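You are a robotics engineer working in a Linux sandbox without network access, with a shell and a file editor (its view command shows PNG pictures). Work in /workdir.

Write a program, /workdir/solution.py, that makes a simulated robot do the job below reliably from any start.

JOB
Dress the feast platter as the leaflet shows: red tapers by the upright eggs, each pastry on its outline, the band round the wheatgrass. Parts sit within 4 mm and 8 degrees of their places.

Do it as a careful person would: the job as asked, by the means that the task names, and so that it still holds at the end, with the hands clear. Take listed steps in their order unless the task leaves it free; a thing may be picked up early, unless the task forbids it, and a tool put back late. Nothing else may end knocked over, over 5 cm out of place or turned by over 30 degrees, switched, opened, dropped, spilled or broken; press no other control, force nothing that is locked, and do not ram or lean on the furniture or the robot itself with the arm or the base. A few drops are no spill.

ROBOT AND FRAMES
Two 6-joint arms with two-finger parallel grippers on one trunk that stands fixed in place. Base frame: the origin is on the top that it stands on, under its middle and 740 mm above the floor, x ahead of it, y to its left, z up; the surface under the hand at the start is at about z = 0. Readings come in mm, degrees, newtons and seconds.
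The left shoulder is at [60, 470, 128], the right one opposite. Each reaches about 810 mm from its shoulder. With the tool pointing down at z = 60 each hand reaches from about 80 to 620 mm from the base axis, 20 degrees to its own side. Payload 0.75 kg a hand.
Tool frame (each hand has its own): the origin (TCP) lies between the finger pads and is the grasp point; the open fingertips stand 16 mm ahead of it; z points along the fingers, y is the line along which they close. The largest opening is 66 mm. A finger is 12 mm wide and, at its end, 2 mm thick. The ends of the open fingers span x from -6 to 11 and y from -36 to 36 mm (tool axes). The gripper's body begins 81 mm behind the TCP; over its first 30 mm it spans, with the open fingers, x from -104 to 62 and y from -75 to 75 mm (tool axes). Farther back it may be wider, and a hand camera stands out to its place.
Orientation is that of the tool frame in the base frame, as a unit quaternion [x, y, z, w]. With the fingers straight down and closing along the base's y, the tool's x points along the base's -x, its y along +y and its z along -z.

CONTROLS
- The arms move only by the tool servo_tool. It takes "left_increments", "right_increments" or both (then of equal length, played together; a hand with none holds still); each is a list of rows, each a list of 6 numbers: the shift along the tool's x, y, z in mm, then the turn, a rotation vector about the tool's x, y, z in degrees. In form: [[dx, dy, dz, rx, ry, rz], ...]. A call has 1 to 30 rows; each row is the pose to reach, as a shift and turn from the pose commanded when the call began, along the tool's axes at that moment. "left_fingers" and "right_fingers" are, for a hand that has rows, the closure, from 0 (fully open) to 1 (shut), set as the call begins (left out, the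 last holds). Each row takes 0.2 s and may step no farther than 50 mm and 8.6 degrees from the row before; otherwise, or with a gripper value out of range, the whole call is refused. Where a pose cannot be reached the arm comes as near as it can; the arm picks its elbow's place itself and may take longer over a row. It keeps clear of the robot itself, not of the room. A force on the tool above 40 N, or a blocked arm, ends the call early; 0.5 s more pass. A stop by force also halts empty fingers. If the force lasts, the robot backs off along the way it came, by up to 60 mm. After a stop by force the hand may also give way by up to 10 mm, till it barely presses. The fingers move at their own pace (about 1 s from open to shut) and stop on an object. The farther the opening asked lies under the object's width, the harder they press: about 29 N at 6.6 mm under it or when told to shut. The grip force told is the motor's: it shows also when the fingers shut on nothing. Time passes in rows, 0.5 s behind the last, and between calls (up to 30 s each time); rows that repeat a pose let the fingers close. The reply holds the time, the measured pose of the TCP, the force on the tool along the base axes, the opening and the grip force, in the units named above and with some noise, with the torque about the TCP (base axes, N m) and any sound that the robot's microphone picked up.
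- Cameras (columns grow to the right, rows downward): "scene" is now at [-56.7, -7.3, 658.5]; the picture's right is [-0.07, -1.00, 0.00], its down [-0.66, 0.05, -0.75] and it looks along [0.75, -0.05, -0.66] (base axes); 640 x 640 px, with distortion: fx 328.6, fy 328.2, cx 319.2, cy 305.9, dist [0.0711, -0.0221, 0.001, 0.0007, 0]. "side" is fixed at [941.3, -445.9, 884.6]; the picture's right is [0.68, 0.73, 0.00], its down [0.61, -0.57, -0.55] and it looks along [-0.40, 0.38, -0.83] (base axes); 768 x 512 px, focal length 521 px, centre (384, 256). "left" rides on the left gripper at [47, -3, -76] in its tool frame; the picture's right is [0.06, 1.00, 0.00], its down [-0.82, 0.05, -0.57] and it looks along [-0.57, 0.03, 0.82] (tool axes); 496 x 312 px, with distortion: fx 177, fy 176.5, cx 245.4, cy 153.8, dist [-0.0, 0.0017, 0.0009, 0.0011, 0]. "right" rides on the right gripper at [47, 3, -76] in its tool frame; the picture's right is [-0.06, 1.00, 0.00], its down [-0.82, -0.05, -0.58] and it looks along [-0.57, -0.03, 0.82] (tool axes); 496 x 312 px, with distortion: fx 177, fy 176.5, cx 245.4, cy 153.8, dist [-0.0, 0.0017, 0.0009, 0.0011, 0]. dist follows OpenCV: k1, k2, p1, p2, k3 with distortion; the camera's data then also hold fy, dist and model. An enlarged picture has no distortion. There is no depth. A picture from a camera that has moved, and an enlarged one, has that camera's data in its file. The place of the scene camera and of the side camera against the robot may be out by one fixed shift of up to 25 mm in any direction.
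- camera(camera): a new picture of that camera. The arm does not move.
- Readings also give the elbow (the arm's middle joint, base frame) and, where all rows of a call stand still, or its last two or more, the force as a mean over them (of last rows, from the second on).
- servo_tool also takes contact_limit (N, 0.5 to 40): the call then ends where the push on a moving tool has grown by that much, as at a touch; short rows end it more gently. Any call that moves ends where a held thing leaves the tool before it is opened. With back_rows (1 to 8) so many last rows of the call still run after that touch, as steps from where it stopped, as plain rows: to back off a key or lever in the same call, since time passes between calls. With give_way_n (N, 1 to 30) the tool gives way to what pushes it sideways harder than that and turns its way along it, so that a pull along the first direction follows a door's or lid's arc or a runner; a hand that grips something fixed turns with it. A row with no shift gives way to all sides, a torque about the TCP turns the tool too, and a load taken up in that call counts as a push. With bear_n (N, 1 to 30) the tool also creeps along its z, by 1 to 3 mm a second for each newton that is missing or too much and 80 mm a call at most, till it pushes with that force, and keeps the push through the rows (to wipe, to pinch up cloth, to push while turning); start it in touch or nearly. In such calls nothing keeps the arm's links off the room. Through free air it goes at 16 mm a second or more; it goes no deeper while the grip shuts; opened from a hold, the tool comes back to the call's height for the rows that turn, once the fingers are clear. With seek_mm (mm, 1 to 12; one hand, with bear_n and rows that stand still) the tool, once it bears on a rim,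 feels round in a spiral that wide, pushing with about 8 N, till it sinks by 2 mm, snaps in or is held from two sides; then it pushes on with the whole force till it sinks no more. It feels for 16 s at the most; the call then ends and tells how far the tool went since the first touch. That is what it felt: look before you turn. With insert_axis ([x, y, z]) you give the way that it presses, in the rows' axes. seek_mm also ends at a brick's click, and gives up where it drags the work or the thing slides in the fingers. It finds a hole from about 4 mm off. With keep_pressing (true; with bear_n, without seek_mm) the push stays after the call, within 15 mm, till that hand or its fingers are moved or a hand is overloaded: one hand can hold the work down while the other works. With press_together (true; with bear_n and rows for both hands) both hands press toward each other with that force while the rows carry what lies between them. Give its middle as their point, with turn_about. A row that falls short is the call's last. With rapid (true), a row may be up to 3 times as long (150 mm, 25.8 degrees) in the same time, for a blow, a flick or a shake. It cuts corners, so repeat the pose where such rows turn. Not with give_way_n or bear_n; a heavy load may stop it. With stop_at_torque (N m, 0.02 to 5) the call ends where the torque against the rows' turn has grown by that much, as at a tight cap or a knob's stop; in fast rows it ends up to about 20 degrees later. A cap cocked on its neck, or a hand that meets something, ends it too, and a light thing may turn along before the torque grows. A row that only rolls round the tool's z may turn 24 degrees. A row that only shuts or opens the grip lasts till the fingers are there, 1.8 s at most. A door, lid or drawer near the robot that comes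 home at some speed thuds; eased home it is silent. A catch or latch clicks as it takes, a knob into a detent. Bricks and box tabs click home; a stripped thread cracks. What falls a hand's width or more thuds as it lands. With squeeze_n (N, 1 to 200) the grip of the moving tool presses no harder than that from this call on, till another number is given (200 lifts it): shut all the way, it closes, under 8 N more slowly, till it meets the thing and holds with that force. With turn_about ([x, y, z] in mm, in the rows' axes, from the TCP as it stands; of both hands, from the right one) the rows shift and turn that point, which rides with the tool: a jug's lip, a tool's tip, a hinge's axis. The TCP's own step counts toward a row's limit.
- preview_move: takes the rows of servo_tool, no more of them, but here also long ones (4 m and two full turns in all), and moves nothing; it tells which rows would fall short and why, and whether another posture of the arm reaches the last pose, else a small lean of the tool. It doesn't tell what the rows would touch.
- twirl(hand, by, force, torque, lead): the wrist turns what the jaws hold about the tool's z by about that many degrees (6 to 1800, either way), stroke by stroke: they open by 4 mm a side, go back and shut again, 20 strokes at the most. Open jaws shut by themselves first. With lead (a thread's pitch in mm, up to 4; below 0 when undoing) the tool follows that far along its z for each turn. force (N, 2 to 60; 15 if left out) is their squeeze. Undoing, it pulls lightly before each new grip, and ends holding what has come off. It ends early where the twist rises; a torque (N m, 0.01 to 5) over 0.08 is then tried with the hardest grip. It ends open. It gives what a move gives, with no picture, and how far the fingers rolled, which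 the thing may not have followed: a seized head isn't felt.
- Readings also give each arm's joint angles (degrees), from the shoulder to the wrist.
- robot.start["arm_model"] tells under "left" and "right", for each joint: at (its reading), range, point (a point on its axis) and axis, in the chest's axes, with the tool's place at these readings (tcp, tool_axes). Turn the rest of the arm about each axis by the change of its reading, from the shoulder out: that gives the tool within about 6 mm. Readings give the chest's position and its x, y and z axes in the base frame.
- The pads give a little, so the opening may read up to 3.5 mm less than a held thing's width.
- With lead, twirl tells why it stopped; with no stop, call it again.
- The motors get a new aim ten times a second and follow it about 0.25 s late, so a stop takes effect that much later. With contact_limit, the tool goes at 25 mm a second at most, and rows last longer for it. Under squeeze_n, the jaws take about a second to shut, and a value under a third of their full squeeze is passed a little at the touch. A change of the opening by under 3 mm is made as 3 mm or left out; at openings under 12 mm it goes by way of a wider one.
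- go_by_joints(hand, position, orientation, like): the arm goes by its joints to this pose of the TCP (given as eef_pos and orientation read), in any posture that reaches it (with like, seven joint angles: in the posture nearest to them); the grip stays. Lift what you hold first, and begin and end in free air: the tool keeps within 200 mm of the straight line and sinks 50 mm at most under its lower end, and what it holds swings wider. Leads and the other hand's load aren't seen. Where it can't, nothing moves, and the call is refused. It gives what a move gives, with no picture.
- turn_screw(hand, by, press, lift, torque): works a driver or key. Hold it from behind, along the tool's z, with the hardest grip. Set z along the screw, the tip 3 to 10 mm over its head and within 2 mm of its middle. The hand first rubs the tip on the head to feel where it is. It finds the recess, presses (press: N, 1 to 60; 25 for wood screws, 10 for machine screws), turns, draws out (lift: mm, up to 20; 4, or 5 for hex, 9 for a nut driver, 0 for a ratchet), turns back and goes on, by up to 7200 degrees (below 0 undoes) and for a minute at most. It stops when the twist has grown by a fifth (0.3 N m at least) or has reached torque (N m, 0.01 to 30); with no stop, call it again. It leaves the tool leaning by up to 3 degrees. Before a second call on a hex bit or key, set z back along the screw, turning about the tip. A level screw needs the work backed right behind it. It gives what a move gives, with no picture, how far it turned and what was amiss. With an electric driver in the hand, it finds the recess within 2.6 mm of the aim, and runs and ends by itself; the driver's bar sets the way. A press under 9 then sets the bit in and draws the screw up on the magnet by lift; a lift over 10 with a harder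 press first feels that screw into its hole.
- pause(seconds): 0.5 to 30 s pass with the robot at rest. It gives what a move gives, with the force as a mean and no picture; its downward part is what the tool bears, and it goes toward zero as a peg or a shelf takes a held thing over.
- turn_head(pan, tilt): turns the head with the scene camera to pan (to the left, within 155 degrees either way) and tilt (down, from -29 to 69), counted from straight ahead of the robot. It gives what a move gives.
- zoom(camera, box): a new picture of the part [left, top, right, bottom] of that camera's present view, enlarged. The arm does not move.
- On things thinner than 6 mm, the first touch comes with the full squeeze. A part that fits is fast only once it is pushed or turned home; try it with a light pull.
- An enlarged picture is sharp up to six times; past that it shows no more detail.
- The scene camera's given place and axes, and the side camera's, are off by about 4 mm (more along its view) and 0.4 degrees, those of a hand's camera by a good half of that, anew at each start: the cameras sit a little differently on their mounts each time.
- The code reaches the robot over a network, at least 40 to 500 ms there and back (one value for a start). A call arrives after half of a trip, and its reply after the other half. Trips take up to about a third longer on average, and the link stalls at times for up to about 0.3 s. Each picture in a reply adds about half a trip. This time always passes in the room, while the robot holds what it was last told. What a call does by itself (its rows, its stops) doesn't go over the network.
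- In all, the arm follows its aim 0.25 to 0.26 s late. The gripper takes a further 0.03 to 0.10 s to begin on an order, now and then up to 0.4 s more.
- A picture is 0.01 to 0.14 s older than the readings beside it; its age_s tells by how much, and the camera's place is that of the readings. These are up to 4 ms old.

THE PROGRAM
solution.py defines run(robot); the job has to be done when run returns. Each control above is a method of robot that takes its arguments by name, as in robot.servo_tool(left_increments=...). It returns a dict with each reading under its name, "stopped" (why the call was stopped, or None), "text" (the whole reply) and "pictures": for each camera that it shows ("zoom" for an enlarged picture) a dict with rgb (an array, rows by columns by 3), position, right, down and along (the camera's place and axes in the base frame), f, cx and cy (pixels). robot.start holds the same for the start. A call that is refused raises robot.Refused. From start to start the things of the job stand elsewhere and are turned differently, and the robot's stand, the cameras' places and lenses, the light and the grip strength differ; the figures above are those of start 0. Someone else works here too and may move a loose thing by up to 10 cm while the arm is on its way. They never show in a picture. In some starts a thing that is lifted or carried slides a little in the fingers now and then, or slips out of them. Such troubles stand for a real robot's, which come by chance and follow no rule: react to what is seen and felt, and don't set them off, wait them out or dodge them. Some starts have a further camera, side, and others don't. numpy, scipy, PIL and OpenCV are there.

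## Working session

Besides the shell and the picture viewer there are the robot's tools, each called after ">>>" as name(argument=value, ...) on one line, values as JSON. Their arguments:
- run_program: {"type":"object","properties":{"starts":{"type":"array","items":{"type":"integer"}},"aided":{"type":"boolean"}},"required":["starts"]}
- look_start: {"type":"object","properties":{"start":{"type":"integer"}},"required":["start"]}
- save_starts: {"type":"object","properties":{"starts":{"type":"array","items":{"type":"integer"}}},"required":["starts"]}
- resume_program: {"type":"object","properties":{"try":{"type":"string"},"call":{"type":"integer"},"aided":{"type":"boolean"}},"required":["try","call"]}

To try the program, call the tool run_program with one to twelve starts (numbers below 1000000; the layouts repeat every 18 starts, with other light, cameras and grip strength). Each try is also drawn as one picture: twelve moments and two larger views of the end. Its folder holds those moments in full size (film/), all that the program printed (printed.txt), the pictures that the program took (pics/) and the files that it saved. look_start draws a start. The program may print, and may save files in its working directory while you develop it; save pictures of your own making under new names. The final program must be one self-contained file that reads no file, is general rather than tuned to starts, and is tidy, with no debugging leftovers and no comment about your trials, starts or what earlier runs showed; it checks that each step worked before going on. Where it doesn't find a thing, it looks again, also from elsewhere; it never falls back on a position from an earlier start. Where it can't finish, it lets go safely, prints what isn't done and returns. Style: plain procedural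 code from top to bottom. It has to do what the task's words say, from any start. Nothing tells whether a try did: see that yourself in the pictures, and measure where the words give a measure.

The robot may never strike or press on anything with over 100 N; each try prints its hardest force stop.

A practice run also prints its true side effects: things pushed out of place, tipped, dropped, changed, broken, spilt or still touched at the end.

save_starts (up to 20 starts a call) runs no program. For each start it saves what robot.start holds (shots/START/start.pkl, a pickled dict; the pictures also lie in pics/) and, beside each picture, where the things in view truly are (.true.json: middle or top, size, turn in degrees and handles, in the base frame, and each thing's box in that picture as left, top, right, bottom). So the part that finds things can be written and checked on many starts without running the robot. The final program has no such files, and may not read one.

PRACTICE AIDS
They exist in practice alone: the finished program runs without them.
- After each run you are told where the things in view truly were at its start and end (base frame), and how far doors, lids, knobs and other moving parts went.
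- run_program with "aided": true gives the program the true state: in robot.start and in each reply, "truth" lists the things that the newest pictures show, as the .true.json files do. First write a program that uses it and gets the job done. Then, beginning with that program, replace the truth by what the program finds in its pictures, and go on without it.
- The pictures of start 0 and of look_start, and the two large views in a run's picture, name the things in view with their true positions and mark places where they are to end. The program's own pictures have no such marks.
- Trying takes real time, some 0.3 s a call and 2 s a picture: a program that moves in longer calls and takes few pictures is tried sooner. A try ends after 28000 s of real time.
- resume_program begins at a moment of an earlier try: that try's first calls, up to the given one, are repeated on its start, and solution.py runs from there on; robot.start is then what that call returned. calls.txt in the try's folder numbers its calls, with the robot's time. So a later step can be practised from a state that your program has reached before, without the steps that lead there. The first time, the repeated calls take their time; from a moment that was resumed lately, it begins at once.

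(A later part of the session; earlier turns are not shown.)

```bash
cd /workdir && cat src/p6_plan.py src/p5_calib.py
```

```text
# ---------------------------------------------------------------- choosing grips

def grip(point, yaw=0.0, pitch=0.0, roll=0.0):
    """A tool pose in a thing's own frame, with the pads about the point."""
    return frame(point) @ turn("z", yaw) @ turn("x", roll) @ turn("y", 180 + pitch) @ frame(-PAD)


def low_grips(place, yaws, tips, roll=0, cost=0.0, opening=44):
    """Grips on a flat thing, with their costs, that keep the fingertips so high above its base."""
    grips = []
    for yaw, pitch, roll in itertools.product(yaws, range(-60, 61, 5), range(-roll, roll + 1, 5)):
        dip = np.abs([np.cos(np.radians(pitch)), *np.sin(np.radians([pitch, roll]))]) @ [4, 6, opening / 2]
        grips.append((grip((*place, tips + dip), yaw, pitch, roll), cost + (roll / 9) ** 2))
    return grips


def skewed_grips(skews, tips, roll):
    """Grips on a shekerbura that are not square to its straight side."""
    return [one for skew in skews
            for one in low_grips((2.8 - skew ** 2 / 310, skew * abs(skew) / 515), (skew - 90, skew + 90), tips, roll,
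                                 2 + (skew / 22) ** 2, 44 + abs(skew) / 4)]


def lifting(grips):
    """Those skewed grips that do not press the shekerbura down and out of the fingers."""
    return [(pose, cost) for pose, cost in grips if pose[0, 2] > -0.14]


def handling(grips, symmetry, squeeze=3, heights=(35, 9, 1.5)):
    """Grips with their costs, the turns that leave the thing looking the same, and the squeeze in newtons.

    The heights over its place are those at which it is carried, lined up and let go.
    """
    return dict(grips=np.array([pose for pose, _ in grips]), costs=np.array([cost for _, cost in grips], float),
                spins=turn("z", np.arange(0, 360, symmetry)), squeeze=squeeze, rise=heights[0], stops=heights[1:])


TAPER_HANDLING = handling([(grip((0, 0, z), 0, pitch), z / 60 - 0.7) for z in (42, 56, 70)
                           for pitch in range(-100, 101, 10)], 15, 9, (58, 22, 4))
HANDLING = {
    "pot": handling([(grip((0, 0, 24), 0, pitch), 0) for pitch in range(-100, 101, 5)], 15, 9, (88, 12, 3.5)),
    "band": handling(low_grips((0, 0), [0], 3.8)[2:-2], 15, 3, (80, 69, 2.5)),
    "red taper": TAPER_HANDLING,
    "yellow taper": TAPER_HANDLING,
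    "egg": handling([(grip((0, 0, 25.5), 0, pitch, roll), abs(roll) / 40) for roll in (0, -25, 25, -50, 50)
                     for pitch in range(-160, 161, 20 if roll else 5)], 15, 7, (45, 16, 3)),
    "pakhlava": handling(low_grips((0, 0), (-31, 31), 4.2, 20) + low_grips((0, 0), (-31, 31), 8.5, 10, 1)
                         + low_grips((0, 0), (-45, 45), 4.2, 15, 3), 180),
    "shekerbura": handling(low_grips((2.8, 0), (-90, 90), 4, 20) + low_grips((2.8, 0), (-90, 90), 8.5, 0, 1)
                           + lifting(skewed_grips((-30, -15, 15, 30), 4, 10)), 360),
    "upturned shekerbura": handling(low_grips((2.8, 0), (-90, 90), 11, 10), 360, heights=(35, 2)),
    **dict.fromkeys(list(FALLEN)[:2], handling(low_grips((0, 0), (0, 180), 23.5, 5), 360, heights=(35, 2))),
}
TWISTS = {"pakhlava": handling(low_grips((0, 0), (-59, -45, -31, 31, 45, 59), 4, 20, 0, 54)
                               + low_grips((0, 0), (-59, -45, -31, 31, 45, 59), 11, 5, 1, 54), 180),
          "shekerbura": handling(skewed_grips((-60, -45, -30, 30, 45, 60), 4, 15)
                                 + skewed_grips((-60, -45, -30, 30, 45, 60), 11, 5), 360)}


def awkwardness(hand, kind, tools, floor):
    """A cost for each tool pose, from its lean and from how near the joints come to their limits."""
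    lean = angle_between(tools[..., :3, 2], [0, 0, -1])
    half = KINDS[kind]["width"] / 2
    corners = np.vstack([box((-2, 9), (-half, half), [16]), *BODY[:3]])
    possible = lean < (76 if kind in FALLEN else 63)
    possible[possible] = (tools[possible][:, 2, :3] @ corners.T).min(1) + tools[possible][:, 2, 3] > floor - 3
    q = np.array([joints_for(hand, shift(z=z) @ tools[possible]) for z in (0, HANDLING[kind]["rise"])])
    margin = joint_margin(hand, q).min(0)
    strain = (lean[possible] / 35) ** 2 + 1.5 * ramp(margin, 10, 0) ** 2 + ramp(q[0, :, 2], 55, 26) ** 2
    cost = np.full(lean.shape, np.inf)
    cost[possible] = np.where(margin > 0, strain, np.inf)
    return cost


def crowding(hand, kind, pose, tool_pose, balls, slack=0.0):
    """A cost for how tight it is round the fingers and how much they hide, and the opening that suits best."""
    own = placed_balls(kind, pose) - [0, 0, 0, slack]
    close = np.vstack([near(balls, apply(tool_pose, [PAD, [0, 0, -140]]), 135), own])
    swept = np.vstack([close - [0, 0, z, 0] for z in (0, 9, 20, 35)])
    cost, best = np.inf, 66.0
    for opening in np.unique(np.minimum(KINDS[kind]["width"] + np.array([8, 13, 19, 30]), 66)):
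        room, height = hand_room(tool_pose, opening, swept)
        if room > 0.5 and height + 2 * slack > 0.5:
            tightness = 5 * ramp(room, 6, 0.5) ** 2 + 4 * ramp(height + slack, 4, 0.5) ** 2
            cost, best = min((cost, best), (tightness, opening))
    if arm_room(hand, joints_for(hand, tool_pose), balls) < 3:
        return np.inf, best
    covered = behind(WORLD["scene"][:3, 3], own[:, :3], gripper_bodies(tool_pose, KINDS[kind]["width"]))
    return cost + (3 if kind == "pot" else 0.8) * covered.mean() ** 2, best


def best_grip(hand, kind, poses, balls, way):
    """The cost, pose and opening of the best of these grips on a thing that goes through these poses."""
    holds = way["spins"] @ way["grips"][:, None]
    cost = np.max([awkwardness(hand, kind, pose @ holds, ground(pose[:3, 3], -20)) for pose in poses], 0)
    cost, holds, best = (cost + way["costs"][:, None]).ravel(), holds.reshape(-1, 4, 4), (np.inf, None, None)
    for k in np.argsort(cost)[:80]:
        if cost[k] + 0.3 < best[0]:
            penalties, openings = zip(*[crowding(hand, kind, pose, pose @ holds[k], balls) for pose in poses])
            best = min(best, (cost[k] + max(penalties), holds[k], openings[0]), key=lambda one: one[0])
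    return best


def ease(hand, kind, pose, balls):
    return best_grip(hand, kind, [pose], balls, HANDLING[kind])[0]


def free_spots(hand, kind, balls):
    """Resting poses on clear flat ground in easy reach, where a thing can be put down and taken anew."""
    x, y = np.meshgrid(np.arange(255, WORLD["edge"] - 100, 15), SIDE[hand] * np.arange(-505, -170, 15))
    spots = np.c_[x.ravel(), y.ravel(), np.zeros(x.size)]
    under = ground(spots[:, None] + circle(KINDS[kind]["radius"] + 8, 0, 16))
    spots = spots[(np.ptp(under, axis=1) == 0) & (under[:, 0] != FLOOR)]
    room = np.array([np.min(norm(balls[:, :2] - spot[:2], axis=1) - balls[:, 3]) for spot in spots])
    room -= KINDS[kind]["radius"]
    poses = []
    for distance in (400, 520):
        merit = np.minimum(room, 45) - 0.2 * np.abs(norm((spots - SHOULDER[hand])[:, :2], axis=1) - distance)
        merit -= 10 * (spots[:, 0] < 380) + 99 * (room <= 0)
        if room[np.argmax(merit)] > 0:
            poses += [resting(kind, frame(spots[np.argmax(merit)] - middle_of(kind, way) * [1, 1, 0]) @ way)
                      for way in attitudes(kind, kind != "band")]
    return poses


def tumbles(kind, spots):
    """Poses over the spots from which a fallen pastry drops onto its base."""
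    poses = [pose for spot in spots for pose in spun(kind, spot, KINDS[kind]["tumbles"], spot[:3, :3], "x")]
    return [shift(z=gap - height_over_ground(kind, pose)) @ pose for pose in poses
            for gap in (0, 8)[:len(KINDS[kind]["tumbles"])]]


def whim(shape):
    """Random costs that grow while nothing works, so that other ways get tried."""
    return np.random.default_rng(int(10 * WORLD["doubt"])).random(shape) * max(0, WORLD["doubt"] - 1)


def plan_move(hand, thing, goals):
    """The first move of the easiest way to one of the goals, by way of up to two free spots.

    Gives the tool's pose and opening for taking the thing, unless it is held, and for putting it down.
    """
    kind, held, balls = thing["kind"], ARM[hand]["held"] is thing, obstacles(thing)
    grips, extra = HANDLING[kind]["grips"], HANDLING[kind]["costs"]
    if held:
        grips, extra = np.concatenate([grips, [inv(thing["in_hand"])]]), np.r_[extra, 0]
    poses = [thing["pose"], *goals, *free_spots(hand, kind, balls)]
    holds = HANDLING[kind]["spins"] @ grips[:, None]
    cost = np.array([awkwardness(hand, kind, pose @ holds, ground(pose[:3, 3], -20)) for pose in poses])
    for k in range(1 + held * len(goals)):
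        cost[k] += np.abs(joints_for(hand, poses[k] @ holds) - ARM[hand]["q"]).max(-1) / 200
    cost += whim(cost.shape[:2] + (1,))
    openings = {}
    if held:
        cost[0] = np.inf
        cost[0, -1, 0], openings[0, len(grips) - 1, 0] = 0, None
    arrived = np.where([0 < k <= len(goals) for k in range(len(poses))], 0, np.inf)
    least, detour = cost.min(2), 5 if held else 3
    for _ in range(1500):
        to_go = [arrived]
        for _ in range(2):
            onward = np.min(least + to_go[-1][:, None], 0) + extra
            to_go.append(np.r_[np.inf, np.minimum(arrived, np.min(least + onward, 1) + detour)[1:]])
        chain, state = [], 0
        while arrived[state] > 0:
            total = least[state] + extra + least + to_go.pop()[:, None]
            after, g = np.unravel_index(np.argmin(total), total.shape)
            if total[after, g] == np.inf:
                return None
            chain += [(s, g, np.argmin(cost[s, g])) for s in (state, after)]
            state = after
        unchecked = [step for step in chain if step not in openings]
        if not unchecked:
            take, put = (poses[s] @ holds[g, m] for s, g, m in chain[:2])
            return dict(take=take, put=put, goal=poses[chain[1][0]], final=len(chain) == 2,
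                        opening=openings[chain[0]], release=openings[chain[1]],
                        cost=[(round(cost[c], 1), extra[c[1]]) for c in chain])
        for s, g, m in unchecked:
            penalty, openings[s, g, m] = crowding(hand, kind, poses[s], poses[s] @ holds[g, m], balls,
                                                  1.5 * (held and g == len(grips) - 1))
            cost[s, g, m] += penalty
            least[s, g] = cost[s, g].min()
    return None


def jammed(kind, pose, balls):
    """How many mm a thing at this pose reaches into the side of a board or into another thing."""
    points = apply(pose, KINDS[kind]["body"])
    in_board = sum(np.any(points[:, 2] < ground(points, -inward) - 3) for inward in range(20))
    return max(in_board, sunk_in(kind, pose, balls).max())


def plan_twist(hand, thing):
    """A way to turn a pastry on the table that cannot be lifted as it lies, if there is one."""
    kind, pose, balls = thing["kind"], thing["pose"], obstacles(thing)
    if kind not in TWISTS:
        return None
    way, best = dict(TWISTS[kind], costs=TWISTS[kind]["costs"] + whim(len(TWISTS[kind]["costs"]))), (np.inf, None)
    for angle, ahead in itertools.product((-50, 50, -30, 30), (-15, 0, 8)):
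        poses = [shift(ahead * share) @ spun(kind, pose, [angle * share])[0] for share in (0, 0.5, 1)]
        jam = max(jammed(kind, one, balls) for one in poses) - jammed(kind, pose, balls)
        if jam > 10 or (ahead > 0 and poses[-1][0, 3] > WORLD["edge"] - 30):
            continue
        cost, hold, opening = best_grip(hand, kind, poses, balls, way)
        after = shift(*poses[-1][:2, 3], float(ground(poses[-1][:3, 3]))) @ turn("z", heading(poses[-1][:3, 0]))
        cost += jam / 2 + min(ease(hand, kind, after, balls), 12) - abs(angle) / 50
        if cost < best[0]:
            best = (cost, dict(take=pose @ hold, path=[one @ hold for one in poses], opening=opening))
    return best[1]


# ---------------------------------------------------------------- the leaflet's design

STEPS = (("pot",), ("band",), ("red taper", "yellow taper"), ("egg",), ("pakhlava",), ("shekerbura",))
PATIENCE = 8
SLOTS = {kind: [turn("z", angle) @ shift(radius, 0, height) for angle in angles] for kind, radius, height, angles in (
    ("pot", 0, 0, [0]), ("band", 0, SEATS["band", "pot"][0], [0]), ("red taper", 65, 0, range(60, 360, 120)),
    ("yellow taper", 65, 0, range(0, 360, 120)), ("egg", 122, SEATS["egg", "ring"][0], range(60, 360, 120)),
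    ("pakhlava", 122, 0, range(30, 360, 60)), ("shekerbura", 122, 0, range(0, 360, 120)))}


def twin(kind, goal, pose):
    """Of the poses that look the same as the goal, the one nearest to the pose."""
    between = (inv(goal) @ pose)[:2, :2]
    yaw = np.degrees(np.arctan2(between[1, 0] - between[0, 1], between[0, 0] + between[1, 1]))
    return goal @ turn("z", yaw - (wrap(yaw, 360 / len(HANDLING[kind]["spins"])) if kind in PASTRIES else 0))


def misplacement(kind, pose, goal):
    """How many mm and degrees a thing is from the goal."""
    goal = twin(kind, goal, pose)
    return norm(middle_of(kind, pose) - middle_of(kind, goal)), norm(to_row(inv(goal) @ pose)[3:])


def fills(thing, slot):
    distance, angle = misplacement(thing["kind"], thing["pose"], WORLD["platter"] @ slot)
    return distance < (3 if thing["kind"] in PASTRIES else 4) and angle < 6


def in_place(thing):
    return any(fills(thing, slot) for slot in SLOTS.get(thing["kind"], ()))


def open_slots(kinds):
    return [(kind, slot) for kind in kinds for slot in SLOTS.get(kind, ())
            if not any(thing["kind"] == kind and fills(thing, slot) for thing in WORLD["things"])]


def next_step():
    """The kinds of the first step that is neither done nor given up."""
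    return next((kinds for kinds in STEPS if open_slots(kinds) and kinds not in WORLD["abandoned"]), ())


# ---------------------------------------------------------------- calibrating the arms

PARK = {hand: pointing_down([260, -520 * SIDE[hand], 260]) for hand in HANDS}
VIEWPOINTS = np.array([[-14, 28, 48, -29, 95, -64], [-7, -4, 110, 9, 34, -118], [-8, 22, 84, -39, 30, -70],
                       [-18, 39, 51, 38, 101, -30], [-35, 2, 114, 60, 53, -11], [-6, 22, 72, 10, 98, 16],
                       [-2, 22, 85, 46, 33, 74], [-13, 49, 36, 48, 80, 134], [-43, 11, 89, 41, 72, 156]], float)
ARM_DOUBT = np.r_[[3] * 6, 15, 15, 3, 0.6, 0.6, 0.6, 1.5, 1.5, 5, 0.25, 0.25, 0.25]


def take_stock(robot):
    for store in (ARM, LENS, WORLD):
        store.clear()
    for camera in ("scene",) + HANDS:
        LENS[camera] = dict(robot.start["pictures"][camera], gain=np.ones(3, np.float32))
    WORLD.update(scene=given_pose(LENS["scene"]), platter=shift(510, 0, FLOOR), things=[], boards=[], fixed=[],
                 mirages=[], abandoned=[], doubt=0, step=(), finished=False)
    for hand in HANDS:
        ARM[hand] = dict(sent=reading_pose(robot.start, hand), held=None, lag=np.c_[np.zeros(6), -SAG, FRICTION],
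                         lag_spread=np.tile(np.diag([0.1, 0.2, 0.1]) ** 2, (6, 1, 1)),
                         given_mount=inv(reading_pose(robot.start, hand)) @ given_pose(LENS[hand]))
        set_errors(hand, np.zeros(18))
    note(robot.start)


def set_errors(hand, errors):
    ARM[hand].update(offsets=errors[:6], mount=ARM[hand]["given_mount"] @ from_row(errors[12:]),
                     base=frame(SHOULDER[hand]) @ from_row(errors[6:12]) @ frame(-SHOULDER[hand]))


def fit_arm(hand, sightings):
    """Fit joint offsets, base and camera mount to the platter poses seen; returns each sighting's misfit."""
    errors, trust = np.zeros(18), np.ones(len(sightings))

    def misfit(change):
        set_errors(hand, errors + change)
        return np.concatenate([root @ to_row(inv(seen) @ inv(tool_at(hand, q) @ ARM[hand]["mount"]) @ WORLD["platter"])
                               for q, seen, root in sightings])

    for turn_of_fit in range(7):
        error, slope = jacobian(misfit, 18)
        sizes = norm(error.reshape(-1, 6), axis=1)
        if turn_of_fit > 2:
            trust = 1 / (1 + (sizes / 4) ** 2)
        weight = np.repeat(trust, 6)
        errors = errors - np.linalg.solve(slope.T @ (slope * weight[:, None]) + np.diag(ARM_DOUBT ** -2.0),
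                                          slope.T @ (weight * error) + errors / ARM_DOUBT ** 2)
    set_errors(hand, errors)
    return sizes


def sight_platter(robot, hand, first):
    """The platter's pose in the hand camera, or nothing where too little of it shows."""
    platter = WORLD["platter"]
    view = look(robot, hand, around(platter[:3, 3], 220 if first else 175))
    yaw = heading(platter[:3, 0])
    guesses = [platter, search_platter(view, platter[:3, 3], 75, yaw + np.arange(-12, 13, 2))]
    fits = [fit_marks(view, guess, [20, 20, 20, 5, 5, 5], (16, 12, 8, 6, 4, 3, 2)) for guess in guesses]
    seen, information, count = max(fits, key=lambda fit: fit[2])
    if count < 120:
        return []
    if first:
        balance(hand, view, seen)
    spread = 9 * inv(information) + np.diag([0.15] * 3 + [0.04] * 3) ** 2
    return [(view["q"], inv(view["pose"]) @ seen, np.linalg.cholesky(inv(spread)).T)]


def calibrate(robot, hand):
    """Look at the platter from many postures to learn where this hand truly is."""
    for _ in range(3):
        sightings, before = [], WORLD["platter"]
        facing = SIDE[hand] * heading(before[:3, 3] - SHOULDER[hand])
        for viewpoint in VIEWPOINTS:
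            q = viewpoint + [min(facing, 52), 0, 0, 0, 0, 0] - ARM[hand]["offsets"]
            if travel(robot, hand, tool_at(hand, q), must=False):
                sightings += sight_platter(robot, hand, not sightings)
            if sightings:
                sizes = fit_arm(hand, sightings)
        travel(robot, hand, PARK[hand])
        find_platter(robot)
        if sightings and np.sum(sizes < 4) >= 5 and norm(to_row(inv(before) @ WORLD["platter"])) < 1.5:
            return
    raise Trouble(f"the {hand} arm could not be calibrated")
```

```bash
cd /workdir && cat src/p7_act.py
```

```text
# ---------------------------------------------------------------- taking and putting down

def holding(hand):
    return ARM[hand]["gap"] > 0.45 * KINDS[ARM[hand]["held"]["kind"]]["width"]


def glide(robot, goals, pace=10, free=True):
    """Move one or both hands in a straight line."""
    stopped = drive(robot, {hand: line(hand, tool(hand), goal, pace) for hand, goal in goals.items()}, free)
    if stopped:
        raise Trouble(f"a move was stopped: {stopped}")


def planned(hand, thing, slots):
    """The next move with the thing: towards one of the slots or, with none given, to a free spot."""
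    kind, spots = thing["kind"], free_spots(hand, thing["kind"], obstacles(thing))
    goals = [WORLD["platter"] @ slot for slot in slots] or spots
    move = plan_move(hand, thing, tumbles(kind, goals) if kind in FALLEN else goals)
    if move is None and ARM[hand]["held"] is thing:
        move = plan_move(hand, thing, [shift(z=5) @ spot for spot in spots])
    elif move is None:
        move = plan_twist(hand, thing)
    if move is None:
        raise Trouble(f"no way was found to move the {kind}")
    return move


def check_held(robot, hand, measure=True):
    """Whether the thing is held as it was; trouble where it is gone."""
    if not holding(hand):
        raise Trouble(f"the {ARM[hand]['held']['kind']} is not in the hand")
    return not has_slid(robot, hand, measure)


def descend(robot, hand, pose, rise):
    """Bring the empty hand down to the pose from that far above it."""
    for height, tolerance in ((max(22, rise - 55), 1.5), (0, 1.0)):
        glide(robot, {hand: shift(z=height) @ pose})
        if norm(settle(robot, hand, shift(z=height) @ pose, PAD, tolerance, 1.3 * tolerance)) > 4.5:
            raise Trouble(f"the {hand} hand did not get to its place")


def twist(robot, hand, thing, move):
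    """Turn a pastry without lifting it; the next look tells how it lies then."""
    descend(robot, hand, move["take"], 35)
    forget(thing)
    fingers(robot, {hand: 0}, 3, rows=8)
    steps = zip(move["path"], move["path"][1:])
    drive(robot, {hand: [q for start, end in steps for q in line(hand, start, end, 4, 4)]}, free=False)
    fingers(robot, {hand: move["opening"]}, rows=7)
    glide(robot, {hand: within_reach(hand, shift(z=35) @ tool(hand))}, free=False)
    anchor(robot, hand)


def take(robot, hand, thing, move):
    """Grip the thing from above it and lift it."""
    kind, way = thing["kind"], HANDLING[thing["kind"]]
    descend(robot, hand, move["take"], way["rise"])
    fingers(robot, {hand: 0}, way["squeeze"], rows=8)
    off_centre = apply(inv(tool(hand)) @ move["take"], PAD)[1]
    thing["in_hand"], ARM[hand]["held"] = shift(y=-off_centre) @ inv(tool(hand)) @ thing["pose"], thing
    if not holding(hand):
        raise Trouble(f"the fingers missed the {kind}")
    glide(robot, {hand: shift(z=way["rise"]) @ move["take"]}, 8)
    check_held(robot, hand)


def lower(robot, hand, goal, height, expected):
    """Bring the held thing to a height over the goal; returns whether it got there unmoved in the fingers."""
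    thing = ARM[hand]["held"]
    sideways, tries = (1.3, 6) if height > 5 else (2.0, 3)
    target = shift(z=height) @ twin(thing["kind"], goal, thing["pose"]) @ inv(thing["in_hand"])
    change = to_row(inv(shift(z=height) @ expected) @ target)
    if norm(change[:3]) > 9 or norm(change[3:]) > 9 or joint_margin(hand, joints_for(hand, target)) < -4:
        return False
    glide(robot, {hand: target}, 7)
    off = settle(robot, hand, target, thing["in_hand"][:3, 3], 0.6 * sideways, 1.6, tries)
    return check_held(robot, hand, False) and norm(off[:2]) < sideways and -3 < off[2] < (4.5 if height < 5 else 3)


def put(robot, hand, slots):
    """Put the held thing in one of the slots, or on a free spot from where it can be taken better."""
    thing = ARM[hand]["held"]
    way = HANDLING[thing["kind"]]
    for _ in range(4):
        move, before = planned(hand, thing, slots), WORLD["platter"]
        travel(robot, hand, shift(z=way["rise"]) @ move["put"])
        find_platter(robot)
        goal = WORLD["platter"] @ inv(before) @ move["goal"] if on_platter(move["goal"]) else move["goal"]
        check_held(robot, hand)
        if all(lower(robot, hand, goal, height, move["put"]) for height in way["stops"]):
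            break
    else:
        raise Trouble(f"the {thing['kind']} could not be lined up")
    fingers(robot, {hand: max(move["release"], ARM[hand]["gap"] + 6)})
    thing["pose"], ARM[hand]["held"] = resting(thing["kind"], thing["pose"]), None
    if thing["kind"] in FALLEN:
        forget(thing)
        glide(robot, {hand: within_reach(hand, tool(hand) @ shift(z=-35))}, 5)
    glide(robot, {hand: within_reach(hand, shift(z=way["rise"]) @ tool(hand))})


# ---------------------------------------------------------------- turning the platter

RIM_OPENING, RIM_BACK = 16, shift(z=-28)
RIM_WAYS = list(itertools.product(range(0, 360, 8), (0, 7, 14), (-90, 90)))
RIM_GRIPS = np.array([turn("z", angle) @ shift(165.3, 0, 8) @ turn("y", lean) @ grip((0, 0, 0), yaw)
                      for angle, lean, yaw in RIM_WAYS])


def rim_holds(hand, poses):
    """Where this hand can pinch the rim and follow it through the platter's poses: cost, bearing and grip."""
    things = [thing for thing in scenery() if thing["kind"] != "platter"]
    scenes = [np.vstack([placed_balls(thing["kind"], pose @ inv(poses[0]) @ thing["pose"] if on_platter(thing["pose"])
                                      else thing["pose"]) for thing in things]) for pose in poses]
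    q = joints_for(hand, poses[:, None] @ RIM_GRIPS)
    margin = np.minimum(joint_margin(hand, q), joint_margin(hand, joints_for(hand, poses[:, None] @ RIM_GRIPS @ RIM_BACK)))
    holds = []
    for k in np.nonzero((margin.min(0) > 1) & (np.abs(np.diff(q, axis=0)).max((0, 2)) < 40))[0]:
        room, height = np.min([hand_room(pose @ RIM_GRIPS[k], RIM_OPENING, balls) for pose, balls in zip(poses, scenes)], 0)
        if room > 4 and height > 2 and min(arm_room(hand, *step) for step in zip(q[:, k], scenes)) > 8:
            cost = ramp(room, 12, 4) + ramp(margin[:, k].min(), 10, 0) + RIM_WAYS[k][1] / 20
            holds.append((cost, RIM_WAYS[k][0], RIM_GRIPS[k]))
    return holds


def turned(angle, shares):
    """The platter's poses as it is turned and, where the way is free, eased back towards its own spot."""
    way = WORLD["home"][:3, 3] - WORLD["platter"][:3, 3]
    way *= min(1, 30 / max(norm(way), 1))
    for thing in WORLD["things"]:
        balls = placed_balls(thing["kind"], thing["pose"])
        if not on_platter(thing["pose"]) and np.min(
                norm((balls[:, :3] - WORLD["platter"][:3, 3] - way)[:, :2], axis=1) - balls[:, 3]) < 172:
            way *= 0
    return frame(np.outer(shares, way)) @ WORLD["platter"] @ turn("z", angle * shares)


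def plan_stroke(angle):
    """The first of as few equal strokes as will turn the platter by the angle, and each hand's grip for it."""
    for count in range(1 + int(abs(angle) // 95), 12):
        poses = turned(angle / count, np.linspace(0, 1, 9))
        pairs = [(left[0] + right[0] + ramp((right[1] - left[1]) % 360, 140, 95), left[2], right[2])
                 for left, right in itertools.product(*[rim_holds(hand, poses) for hand in HANDS])
                 if 95 < (right[1] - left[1]) % 360 < 220]
        if pairs:
            return angle / count, dict(zip(HANDS, min(pairs, key=lambda pair: pair[0])[1:]))
    raise Trouble("the platter's rim cannot be held")


def stroke(robot, angle, grips):
    """Pinch the rim with both hands, turn the platter about its middle and let go."""
    before = WORLD["platter"]
    for hand in HANDS if angle > 0 else HANDS[::-1]:
        travel(robot, hand, before @ grips[hand] @ RIM_BACK, RIM_OPENING)
    find_platter(robot)
    start = WORLD["platter"]
    if norm(to_row(inv(before) @ start)) > 4:
        return 0.0
    glide(robot, {hand: start @ grips[hand] for hand in HANDS}, 7)
    if max(norm(settle(robot, hand, start @ grips[hand], PAD, 1.2, 1.5)) for hand in HANDS) > 5:
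        raise Trouble("a hand did not get to the platter's rim")
    fingers(robot, dict.fromkeys(HANDS, 0), 15)
    if not all(3 < ARM[hand]["gap"] < 11 for hand in HANDS):
        raise Trouble("a hand missed the platter's rim")
    shares = np.linspace(0, 1, 5 + int(abs(angle) / 3))[1:]
    poses = turned(angle, shares - 0.12 * np.sin(2 * np.pi * shares))
    stopped = drive(robot, {hand: list(joints_for(hand, poses @ grips[hand])) for hand in HANDS}, free=False)
    now, then = (np.array([apply(hold(hand), PAD) for hand in HANDS]) for hold in (tool, grips.get))
    pose = turn("z", heading(now[1] - now[0]) - heading(then[1] - then[0]))
    move_platter(shift(*(now.mean(0) - apply(pose, then.mean(0)))[:2], FLOOR) @ pose)
    fingers(robot, dict.fromkeys(HANDS, RIM_OPENING))
    glide(robot, {hand: tool(hand) @ RIM_BACK for hand in HANDS}, free=not stopped)
    for hand in HANDS if stopped else ():
        anchor(robot, hand)
    find_platter(robot)
    gained = wrap(heading(WORLD["platter"][:3, 0]) - heading(start[:3, 0]))
    if stopped and gained / angle < 0.3:
        raise Trouble(f"turning the platter was stopped: {stopped}")
    return gained


def turn_platter(robot, angle):
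    for _ in range(7):
        if abs(angle) < 6:
            return
        angle -= stroke(robot, *plan_stroke(angle))
    raise Trouble("the platter did not turn")


# ---------------------------------------------------------------- the job

EASY = 2.6


def slot_costs(hand, slots, angle):
    """How awkward each slot would be with the platter turned by the angle."""
    now = WORLD["platter"]
    move_platter(now @ turn("z", angle))
    balls = obstacles(*[thing for thing in WORLD["things"] if on_platter(thing["pose"]) and not in_place(thing)])
    costs = np.array([ease(hand, kind, WORLD["platter"] @ slot, balls) for kind, slot in slots])
    move_platter(now)
    return costs


def best_turn(hand, slots):
    """The turn that brings the most slots within easy reach for the fewest strokes."""
    def merit(angle):
        costs = slot_costs(hand, slots, angle)
        handy = costs[costs < EASY]
        return np.sum(EASY + 2 - handy) / (1 + abs(angle) / 120) - min(costs.min(), 99) / 100
    return max((angle for angle in range(-170, 181, 10) if abs(angle) > 15), key=merit)


def clear_platter(robot, thing):
    """Take a thing that lies astray on the platter to its place or off the platter, turning it within reach."""
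    kind, hand = thing["kind"], KINDS[thing["kind"]]["hand"]
    lying = [(kind, inv(WORLD["platter"]) @ thing["pose"])]
    if not bring_round(robot, hand, lying, 3):
        slots = open_slots([kind] if kind in next_step() else [])
        transfer(robot, hand, thing, [slot for (_, slot), cost in zip(slots, slot_costs(hand, slots, 0)) if cost < EASY])


def bring_round(robot, hand, slots, allowance=0):
    """Turn the platter if none of the slots is handy and one can be made so; returns whether it was turned."""
    now = slot_costs(hand, slots, 0).min()
    angle = best_turn(hand, slots) if now > EASY + allowance else 0
    if angle and slot_costs(hand, slots, angle).min() < now - 0.5:
        turn_platter(robot, angle)
        return True
    return False


def transfer(robot, hand, thing, slots):
    """Look at the thing from close by and, unless it proves to be in place, make the next move with it."""
    above = shift(z=HANDLING[thing["kind"]]["rise"])
    move = planned(hand, thing, slots)
    travel(robot, hand, above @ move["take"], move["opening"])
    inspect(robot, hand, thing)
    if in_place(thing):
        return
    move, thing["seated"] = planned(hand, thing, slots), False
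    travel(robot, hand, above @ move["take"], move["opening"])
    if "put" in move:
        take(robot, hand, thing, move)
        put(robot, hand, slots)
    else:
        twist(robot, hand, thing, move)


def choices_of(kinds):
    """The things that could fill an open slot, each with either hand, easiest first."""
    things = [thing for thing in WORLD["things"] if sort_of(thing["kind"]) in kinds and not in_place(thing)]
    choices = [(min(ease(hand, thing["kind"], thing["pose"], obstacles(thing)), 12) + 3 * thing.get("tries", 0)
                + 20 * (hand != KINDS[kinds[0]]["hand"]) + 30 * (thing["pose"][1, 3] * SIDE[hand] > 120)
                + 4 * (thing["kind"] in FALLEN), hand, thing)
               for thing in things if open_slots([sort_of(thing["kind"])]) for hand in HANDS]
    return [choice[1:] for choice in sorted(choices, key=lambda choice: choice[0])]


def advance(robot, kinds):
    """Put one more thing of these kinds in its place, or turn the platter so that one can be."""
    astray = [thing for thing in WORLD["things"] if on_platter(thing["pose"]) and not in_place(thing)]
    if astray and WORLD["doubt"] < 4:
        clear_platter(robot, astray[0])
        return
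    wanted = open_slots(kinds)[0][0]
    if not choices_of(kinds) and WORLD["doubt"] > 1.5:
        WORLD["mirages"] = [mirage for mirage in WORLD["mirages"] if sort_of(mirage[0]) != wanted]
        look_around(robot, wanted)
    choices = choices_of(kinds)
    if not choices:
        raise Trouble(f"the {wanted} was not found")
    hand, thing = choices[0]
    things = [other for its_hand, other in choices if its_hand == hand and other.get("tries", 0) <= thing.get("tries", 0)]
    slots = [] if thing["kind"] in FALLEN else open_slots({other["kind"] for other in things})
    if slots:
        if bring_round(robot, hand, slots):
            return
        costs = slot_costs(hand, slots, 0)
        kind = slots[np.argmin(costs)][0]
        thing = next(other for other in things if other["kind"] == kind)
        slots = [slot for (its, slot), cost in zip(slots, costs) if its == kind and cost <= max(EASY, costs.min())]
    thing["tries"] = thing.get("tries", 0) + 1
    if thing["tries"] > 3:
        distrust(thing)
    transfer(robot, hand, thing, slots)
    thing["tries"] = 0


def park(robot):
    for hand in HANDS:
        if norm(tool(hand)[:3, 3] - PARK[hand][:3, 3]) > 40:
            travel(robot, hand, PARK[hand])


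def attempt(robot, action, *arguments):
    """Do something that may fail; returns whether it worked."""
    try:
        action(robot, *arguments)
        return True
    except (Trouble, robot.Refused) as trouble:
        print(f"Trouble: {trouble}")
        return False


def drop_low(robot, hand):
    """Let the held thing go from as low as it can be brought just here."""
    thing = ARM[hand]["held"]
    load, balls, pose = placed_balls(thing["kind"], thing["in_hand"]), obstacles(), tool(hand)
    while room_at(hand, joints_for(hand, shift(z=-2) @ pose), ARM[hand]["gap"], balls, load) > 1 and pose[2, 3] > 0:
        pose = shift(z=-2) @ pose
    glide(robot, {hand: pose})


def withdraw(robot, hand):
    """Open the hand and take it away, straight up where no clear way is found."""
    if norm(tool(hand)[:3, 3] - PARK[hand][:3, 3]) > 40:
        fingers(robot, {hand: min(66, ARM[hand]["gap"] + 10)})
        if not travel(robot, hand, PARK[hand], must=False):
            glide(robot, {hand: lifted(hand, tool(hand), 230)})
            travel(robot, hand, PARK[hand])
    anchor(robot, hand)


def let_go(robot):
    """After trouble: set down what is held, open the hands and take them away."""
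    for hand in HANDS:
        if ARM[hand]["held"] is not None:
            fingers(robot, {hand: 0})
            if holding(hand):
                attempt(robot, put, hand, [])
        if ARM[hand]["held"] is not None:
            if holding(hand):
                attempt(robot, drop_low, hand)
            forget(ARM[hand]["held"])
            ARM[hand]["held"] = None
        attempt(robot, withdraw, hand)


def prepare(robot):
    park(robot)
    for hand in HANDS:
        anchor(robot, hand)
    if "home" not in WORLD:
        level_world(robot)
        WORLD["home"] = WORLD["platter"]
    find_furniture(robot)
    for hand in HANDS:
        survey(robot, True)
        calibrate(robot, hand)


def off_home():
    return wrap(heading(WORLD["home"][:3, 0]) - heading(WORLD["platter"][:3, 0]))


def work(robot):
    """Look how things stand and do what comes next."""
    park(robot)
    if WORLD["doubt"] > 0:
        attempt(robot, find_furniture)
    survey(robot, WORLD["doubt"] >= 1)
    WORLD["step"] = next_step()
    if WORLD["step"]:
        advance(robot, WORLD["step"])
    elif abs(off_home()) > 6:
        turn_platter(robot, off_home())
    else:
        WORLD["finished"] = True


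def run(robot):
    take_stock(robot)
    if not any(attempt(robot, prepare) for _ in range(3)):
        let_go(robot)
        print("Not done: nothing was put on the platter.")
        return
    fewest = len(open_slots(LOOSE))
    for _ in range(90):
        worked = attempt(robot, work)
        if not worked:
            let_go(robot)
        WORLD["doubt"] = 0 if len(open_slots(LOOSE)) < fewest else WORLD["doubt"] + (0.3 if worked else 1)
        fewest = min(fewest, len(open_slots(LOOSE)))
        if WORLD["finished"] or (WORLD["doubt"] > PATIENCE and not WORLD["step"]):
            break
        if WORLD["doubt"] > PATIENCE:
            WORLD.update(abandoned=WORLD["abandoned"] + [WORLD["step"]], doubt=0)
    attempt(robot, park)
    undone = [f"one {kind} is not in its place" for kind, _ in open_slots(LOOSE)]
    undone += ["the platter is not turned back"] * int(abs(off_home()) > 10)
    print("Not done: " + "; ".join(undone) + "." if undone else "The platter is dressed.")
```

```bash
cd /workdir && cat dev/brief.sh dev/seg.sh; ls runs | tail -15; cat dev/hook_log.py; cat dev/modes.py
```

```text
#!/bin/sh
# brief.sh RUN : condensed log
grep -E "PINCH|DROP|admit|LOOK|ADVANCE|stroke|PRINT|TEXT|SLID|STOPPED|SOUND|False|None$|END|final 0|lower .* (False)" /workdir/runs/$1/log.txt | cut -c1-170
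#!/bin/sh
# seg.sh RUN FROM TO : log lines between two call numbers
awk -v a=$2 -v b=$3 '$1+0>=a && $1+0<=b' /workdir/runs/$1/log.txt | sed -E 's/(survey missing [^|]*)\|.*(.{70})$/\1|..\2/; s/ +/ /g; s/; the commanded pose is now the measured one//' | cut -c1-${4:-190}
020_start13
020_start5
020_start8
021_start0
021_start10
021_start11
021_start14
021_start17
021_start28
021_start3
021_start31
021_start33
021_start46
021_start6
021_start7

import pickle,time,functools,traceback
np.set_printoptions(precision=1,suppress=True,linewidth=200)
_S=dict(calls=0,pics=0,truth=None,off=np.zeros(3),force=0,t=0)
_NAME={'wheatgrass pot':'pot','red band':'band','feast egg':'egg','saffron pakhlava':'pakhlava','red taper':'red taper','yellow taper':'yellow taper','copper feast platter':'platter'}
_W={}; _T0=time.time(); _MOVES=[]
_LOG=open('log.txt','w')
def log(*a): print('%4d/%3d %4.0fs'%(_S['calls'],_S['pics'],_S['t']),*a,file=_LOG,flush=True)
class _Robot:
    def __init__(s,r): s.r=r; s.start=r.start; s.Refused=r.Refused
    def __getattr__(s,n):
        def f(**k):
            if n=='servo_tool' and _S.get('dump'): pass
            t0=time.time(); rep=getattr(s.r,n)(**k); _W[n]=_W.get(n,0)+time.time()-t0; _S['calls']+=1; _S['pics']+=n=='zoom'
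            if rep.get('truth'): _S['truth']=rep['truth']
            if 'time' in rep: _S['t']=rep['time']; _S['rep']={a:b for a,b in rep.items() if a not in('pictures','truth')}
            if rep.get('stopped'): log('STOPPED',rep['stopped'])
            _S['text']=rep.get('text','')
            if n=='servo_tool' and ('short' in _S['text'] or 'reach' in _S['text']): log('TEXT',_S['text'][:300])
            if 'heard' in rep.get('text','') or 'sound' in rep.get('text',''): log('SOUND',[l for l in rep['text'].split('\n') if 'heard' in l or 'sound' in l])
            return rep
        return f
def _true(thing):
    if not _S['truth']: return ''
    c=[t for t in _S['truth'] if _NAME.get(t['name'],t['name'])==thing['kind']]
    m=middle_of(thing['kind'],thing['pose'])
    if not c: return ''
    t=min(c,key=lambda t:norm(np.array(t['centre'])+_S['off']-m)); e=m-np.array(t['centre'])-_S['off']
    return ' err %s tilt %.0f/%s'%(e,angle_between(thing['pose'][:3,2],[0,0,1]),t.get('tilt')) if norm(e)<40 else ''
def _wrap(name,after=None,before=None):
    f=globals()[name]
    def g(*a,**k):
        pre=before(*a,**k) if before else None
        r=f(*a,**k)
        if after: after(r,pre,*a,**k)
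        return r
    globals()[name]=g
def _lv(r,pre,robot):
    if robot.start.get('truth'): _S['off']=np.r_[WORLD['platter'][:2,3]-robot.start['truth'][0]['centre'][:2],0]
    log('platter',WORLD['platter'][:2,3],'off',_S['off'])
_wrap('level_world',_lv)
_wrap('calibrate',lambda r,p,robot,h:log('calibrated',h,ARM[h]['offsets']))
def _lean(T): return angle_between(T[:3,2],[0,0,-1])
_wrap('plan_move',lambda r,p,h,t,g:log(' plan',t['kind'],t['pose'][:3,3],'None' if r is None else ('lean %.0f %.0f open %s %s final %d'%(_lean(r['take']),_lean(r['put']),r['opening'],r['release'],r['final']),np.array(r['cost']).T.round(1).tolist())))
_wrap('inspect',lambda r,p,robot,h,t:log(' inspect change',to_row(inv(p)@t['pose']),_true(t)),lambda robot,h,t:t['pose'])
def _fh(r,p,robot,h,m):
    t=ARM[h]['held']; d=t['in_hand']@inv(p)
    log('  held','SLID' if r else '',_S.pop('seen',''),'gap %.1f'%ARM[h]['gap'],'moved',middle_of(t['kind'],t['in_hand'])-middle_of(t['kind'],p),to_row(d)[3:],_true(t))
_wrap('has_slid',_fh,lambda robot,h,m:(_S.pop('seen',0),ARM[h]['held']['in_hand'])[1])
_wrap('sight_held',lambda x,p,*a:_S.update(seen=_S.get('seen','')+' %s%.2f/%.1f'%(x['view']['camera'][0],x['agreement'],x['visible'])))
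_wrap('fingers',lambda r,p,robot,g,*a,**k:log('  fingers',{h:(round(float(g[h]),1),ARM[h]['gap'],_S['rep'][h+'_finger_force']) for h in g}))
_wrap('settle',lambda r,p,robot,h,*a,**k:log('  settle',r,'n',_S['calls']-p,'F',np.array(_S['rep'][h+'_contact_force'])),lambda *a,**k:_S['calls'])
def _lo(r,p,robot,h,goal,height,exp):
    t=ARM[h]['held']; log('  lower',height,r,t['pose'][:3,3]-goal[:3,3]-[0,0,height],'%.1f deg'%misplacement(t['kind'],t['pose'],goal)[1])
_wrap('lower',_lo)
def _fp(r,p,robot,*a):
    d=to_row(inv(p)@WORLD['platter'])[[0,1,5]]
    if norm(d)>0.5: log('  platter moved',d)
_wrap('find_platter',_fp,lambda *a:WORLD['platter'])
def _st(r,p,robot,a,g):
    log(' stroke %.0f got %.1f centre'%(a,r),WORLD['platter'][:2,3]-p[:2,3],[(round(heading(apply(p@g[h],PAD)-p[:3,3])%360),round(_lean(g[h]))) for h in HANDS])
_wrap('stroke',_st,lambda *a:WORLD['platter'])
def _sv(r,p,robot,*a):
    out=[]
    for t in WORLD['things']:
        if on_platter(t['pose']) and t['kind'] in SLOTS:
            d,a=min(misplacement(t['kind'],t['pose'],WORLD['platter']@s) for s in SLOTS[t['kind']]); out.append('%s %.1f/%.0f'%(t['kind'][:3],d,a))
    log('survey missing',{k:missing(k) for k in LOOSE if missing(k)},'|',' '.join(out))
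    _snap()
_wrap('survey',_sv)
def _snap():
    def bare(t): return {k:v for k,v in t.items() if k not in('view','edges')}
    pickle.dump(dict(ARM={h:dict(ARM[h],held=None) for h in HANDS},WORLD=dict(WORLD,things=[bare(t) for t in WORLD['things']]),LENS={k:dict(v,rgb=np.zeros(v['rgb'].shape[:2]+(0,))) for k,v in LENS.items()},off=_S['off']),open('state%04d.pkl'%_S['calls'],'wb'))
_wrap('advance',None,lambda robot,k:log('ADVANCE',k,'doubt %.1f'%WORLD['doubt']))
_wrap('twist',None,lambda robot,h,t,m:log(' TWIST %.0f'%wrap(heading(m['path'][-1][:3,1])-heading(m['take'][:3,1])),(m['path'][-1]@inv(m['take'])@t['pose']-t['pose'])[:3,3],'G',(inv(t['pose'])@m['take'])[:3,1],apply(inv(t['pose'])@m['take'],PAD),t['kind'],t['pose'][:3,3],'yaw %.0f tilt %.0f'%(heading(t['pose'][:3,0]),angle_between(t['pose'][:3,2],[0,0,1])),'axis %.0f lean %.0f open %.0f'%(heading(m['take'][:3,1]),_lean(m['take']),m['opening'])))
_wrap('admit',lambda r,p,s:r and _S['calls']>150 and log(' admit',s['kind'],s['pose'][:3,3],'yaw %.0f tilt %.0f a %.2f'%(heading(s['pose'][:3,0]),angle_between(s['pose'][:3,2],[0,0,1]),s['agreement'])))
_wrap('look_around',None,lambda robot,k:log('LOOK AROUND',k))
def print(*a,_p=print,**k):
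    _p(*a,**k)
    if not k: log('PRINT',*a)
def _pl(r,p,robot,poses,**k):
    for h in poses: _MOVES.append((_S['calls'],h,_S.get('in','')=='settle',len(poses[h]),*p[h],link_angles(h,ARM[h]['sent']),ARM[h]['q'],ARM[h]['lag'].copy(),ARM[h]['held'] is not None))
_wrap('play',_pl,lambda robot,poses,**k:{h:(link_angles(h,ARM[h]['sent']),ARM[h]['q']) for h in poses})
_wrap('settle',lambda *a,**k:_S.update({'in':''}),lambda *a,**k:_S.update({'in':'settle'}))
_wrap('route',lambda r,p,h,g,o,b,load:load is not None and log('  route','None' if r is None else '%d rows top %.0f'%(len(r),max(tool_at(h,q)[2,3] for q in r))))
def _pack(v):
    v=dict(v); g=LENS[v['camera']]['gain']; v['gain']=g; v['png']=cv2.imencode('.png',np.uint8(np.clip(np.round(v.pop('image')/g),0,255)),[cv2.IMWRITE_PNG_COMPRESSION,1])[1]; return v
_VIEWS=[]
_wrap('look',lambda r,p,*a,**k:_VIEWS.append(r))
def _record(name):
    f=globals()[name]
    def g(robot,*a,**k):
        def bare(t): return {k:(_pack(v) if k=='view' else v) for k,v in t.items() if k!='edges' and (k!='view' or any(t is x for x in a))}
        idx=lambda t:None if t is None else [i for i,x in enumerate(WORLD['things']) if x is t][0]
        d=pickle.dumps(dict(ARM={h:dict(ARM[h],held=idx(ARM[h]['held'])) for h in HANDS},WORLD=dict(WORLD,things=[bare(t) for t in WORLD['things']]),args=[('thing',idx(x)) if isinstance(x,dict) else x for x in a],off=_S['off']))
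        n=len(_VIEWS); c=_S['calls']
        try: return f(robot,*a,**k)
        finally:
            pickle.dump(dict(state=d,views=[_pack(v) for v in _VIEWS[n:]],truth=_S['truth'],name=name),open('rec%04d_%s.pkl'%(c,name),'wb'))
            if name!='find_platter': _VIEWS.clear()
    globals()[name]=g
for _n in ('has_slid','inspect','survey','find_platter'): _record(_n)
_run=run
def run(robot):
    try: _run(_Robot(robot))
    except Exception: log(traceback.format_exc()); raise
    finally: log('END wall %.0f'%(time.time()-_T0),{k:round(v) for k,v in _W.items()}); pickle.dump(_MOVES,open('moves.pkl','wb')); pickle.dump(_S['truth'],open('truth.pkl','wb'))
_M=((0,1,2,3,4),{},0)
_R=lambda **q:((4,5),q,0.5)
_P=((0,1,2,3),dict(hlava=3,rbura=2),0.5)
_MODES={10:_M,13:_M,15:_M,0:_R(pot=1,taper=1,egg=1),3:_R(band=1,taper=2,egg=1),7:_R(taper=2,egg=1),11:_R(band=1,taper=1,egg=2),14:_P,17:_P,6:_P}
```

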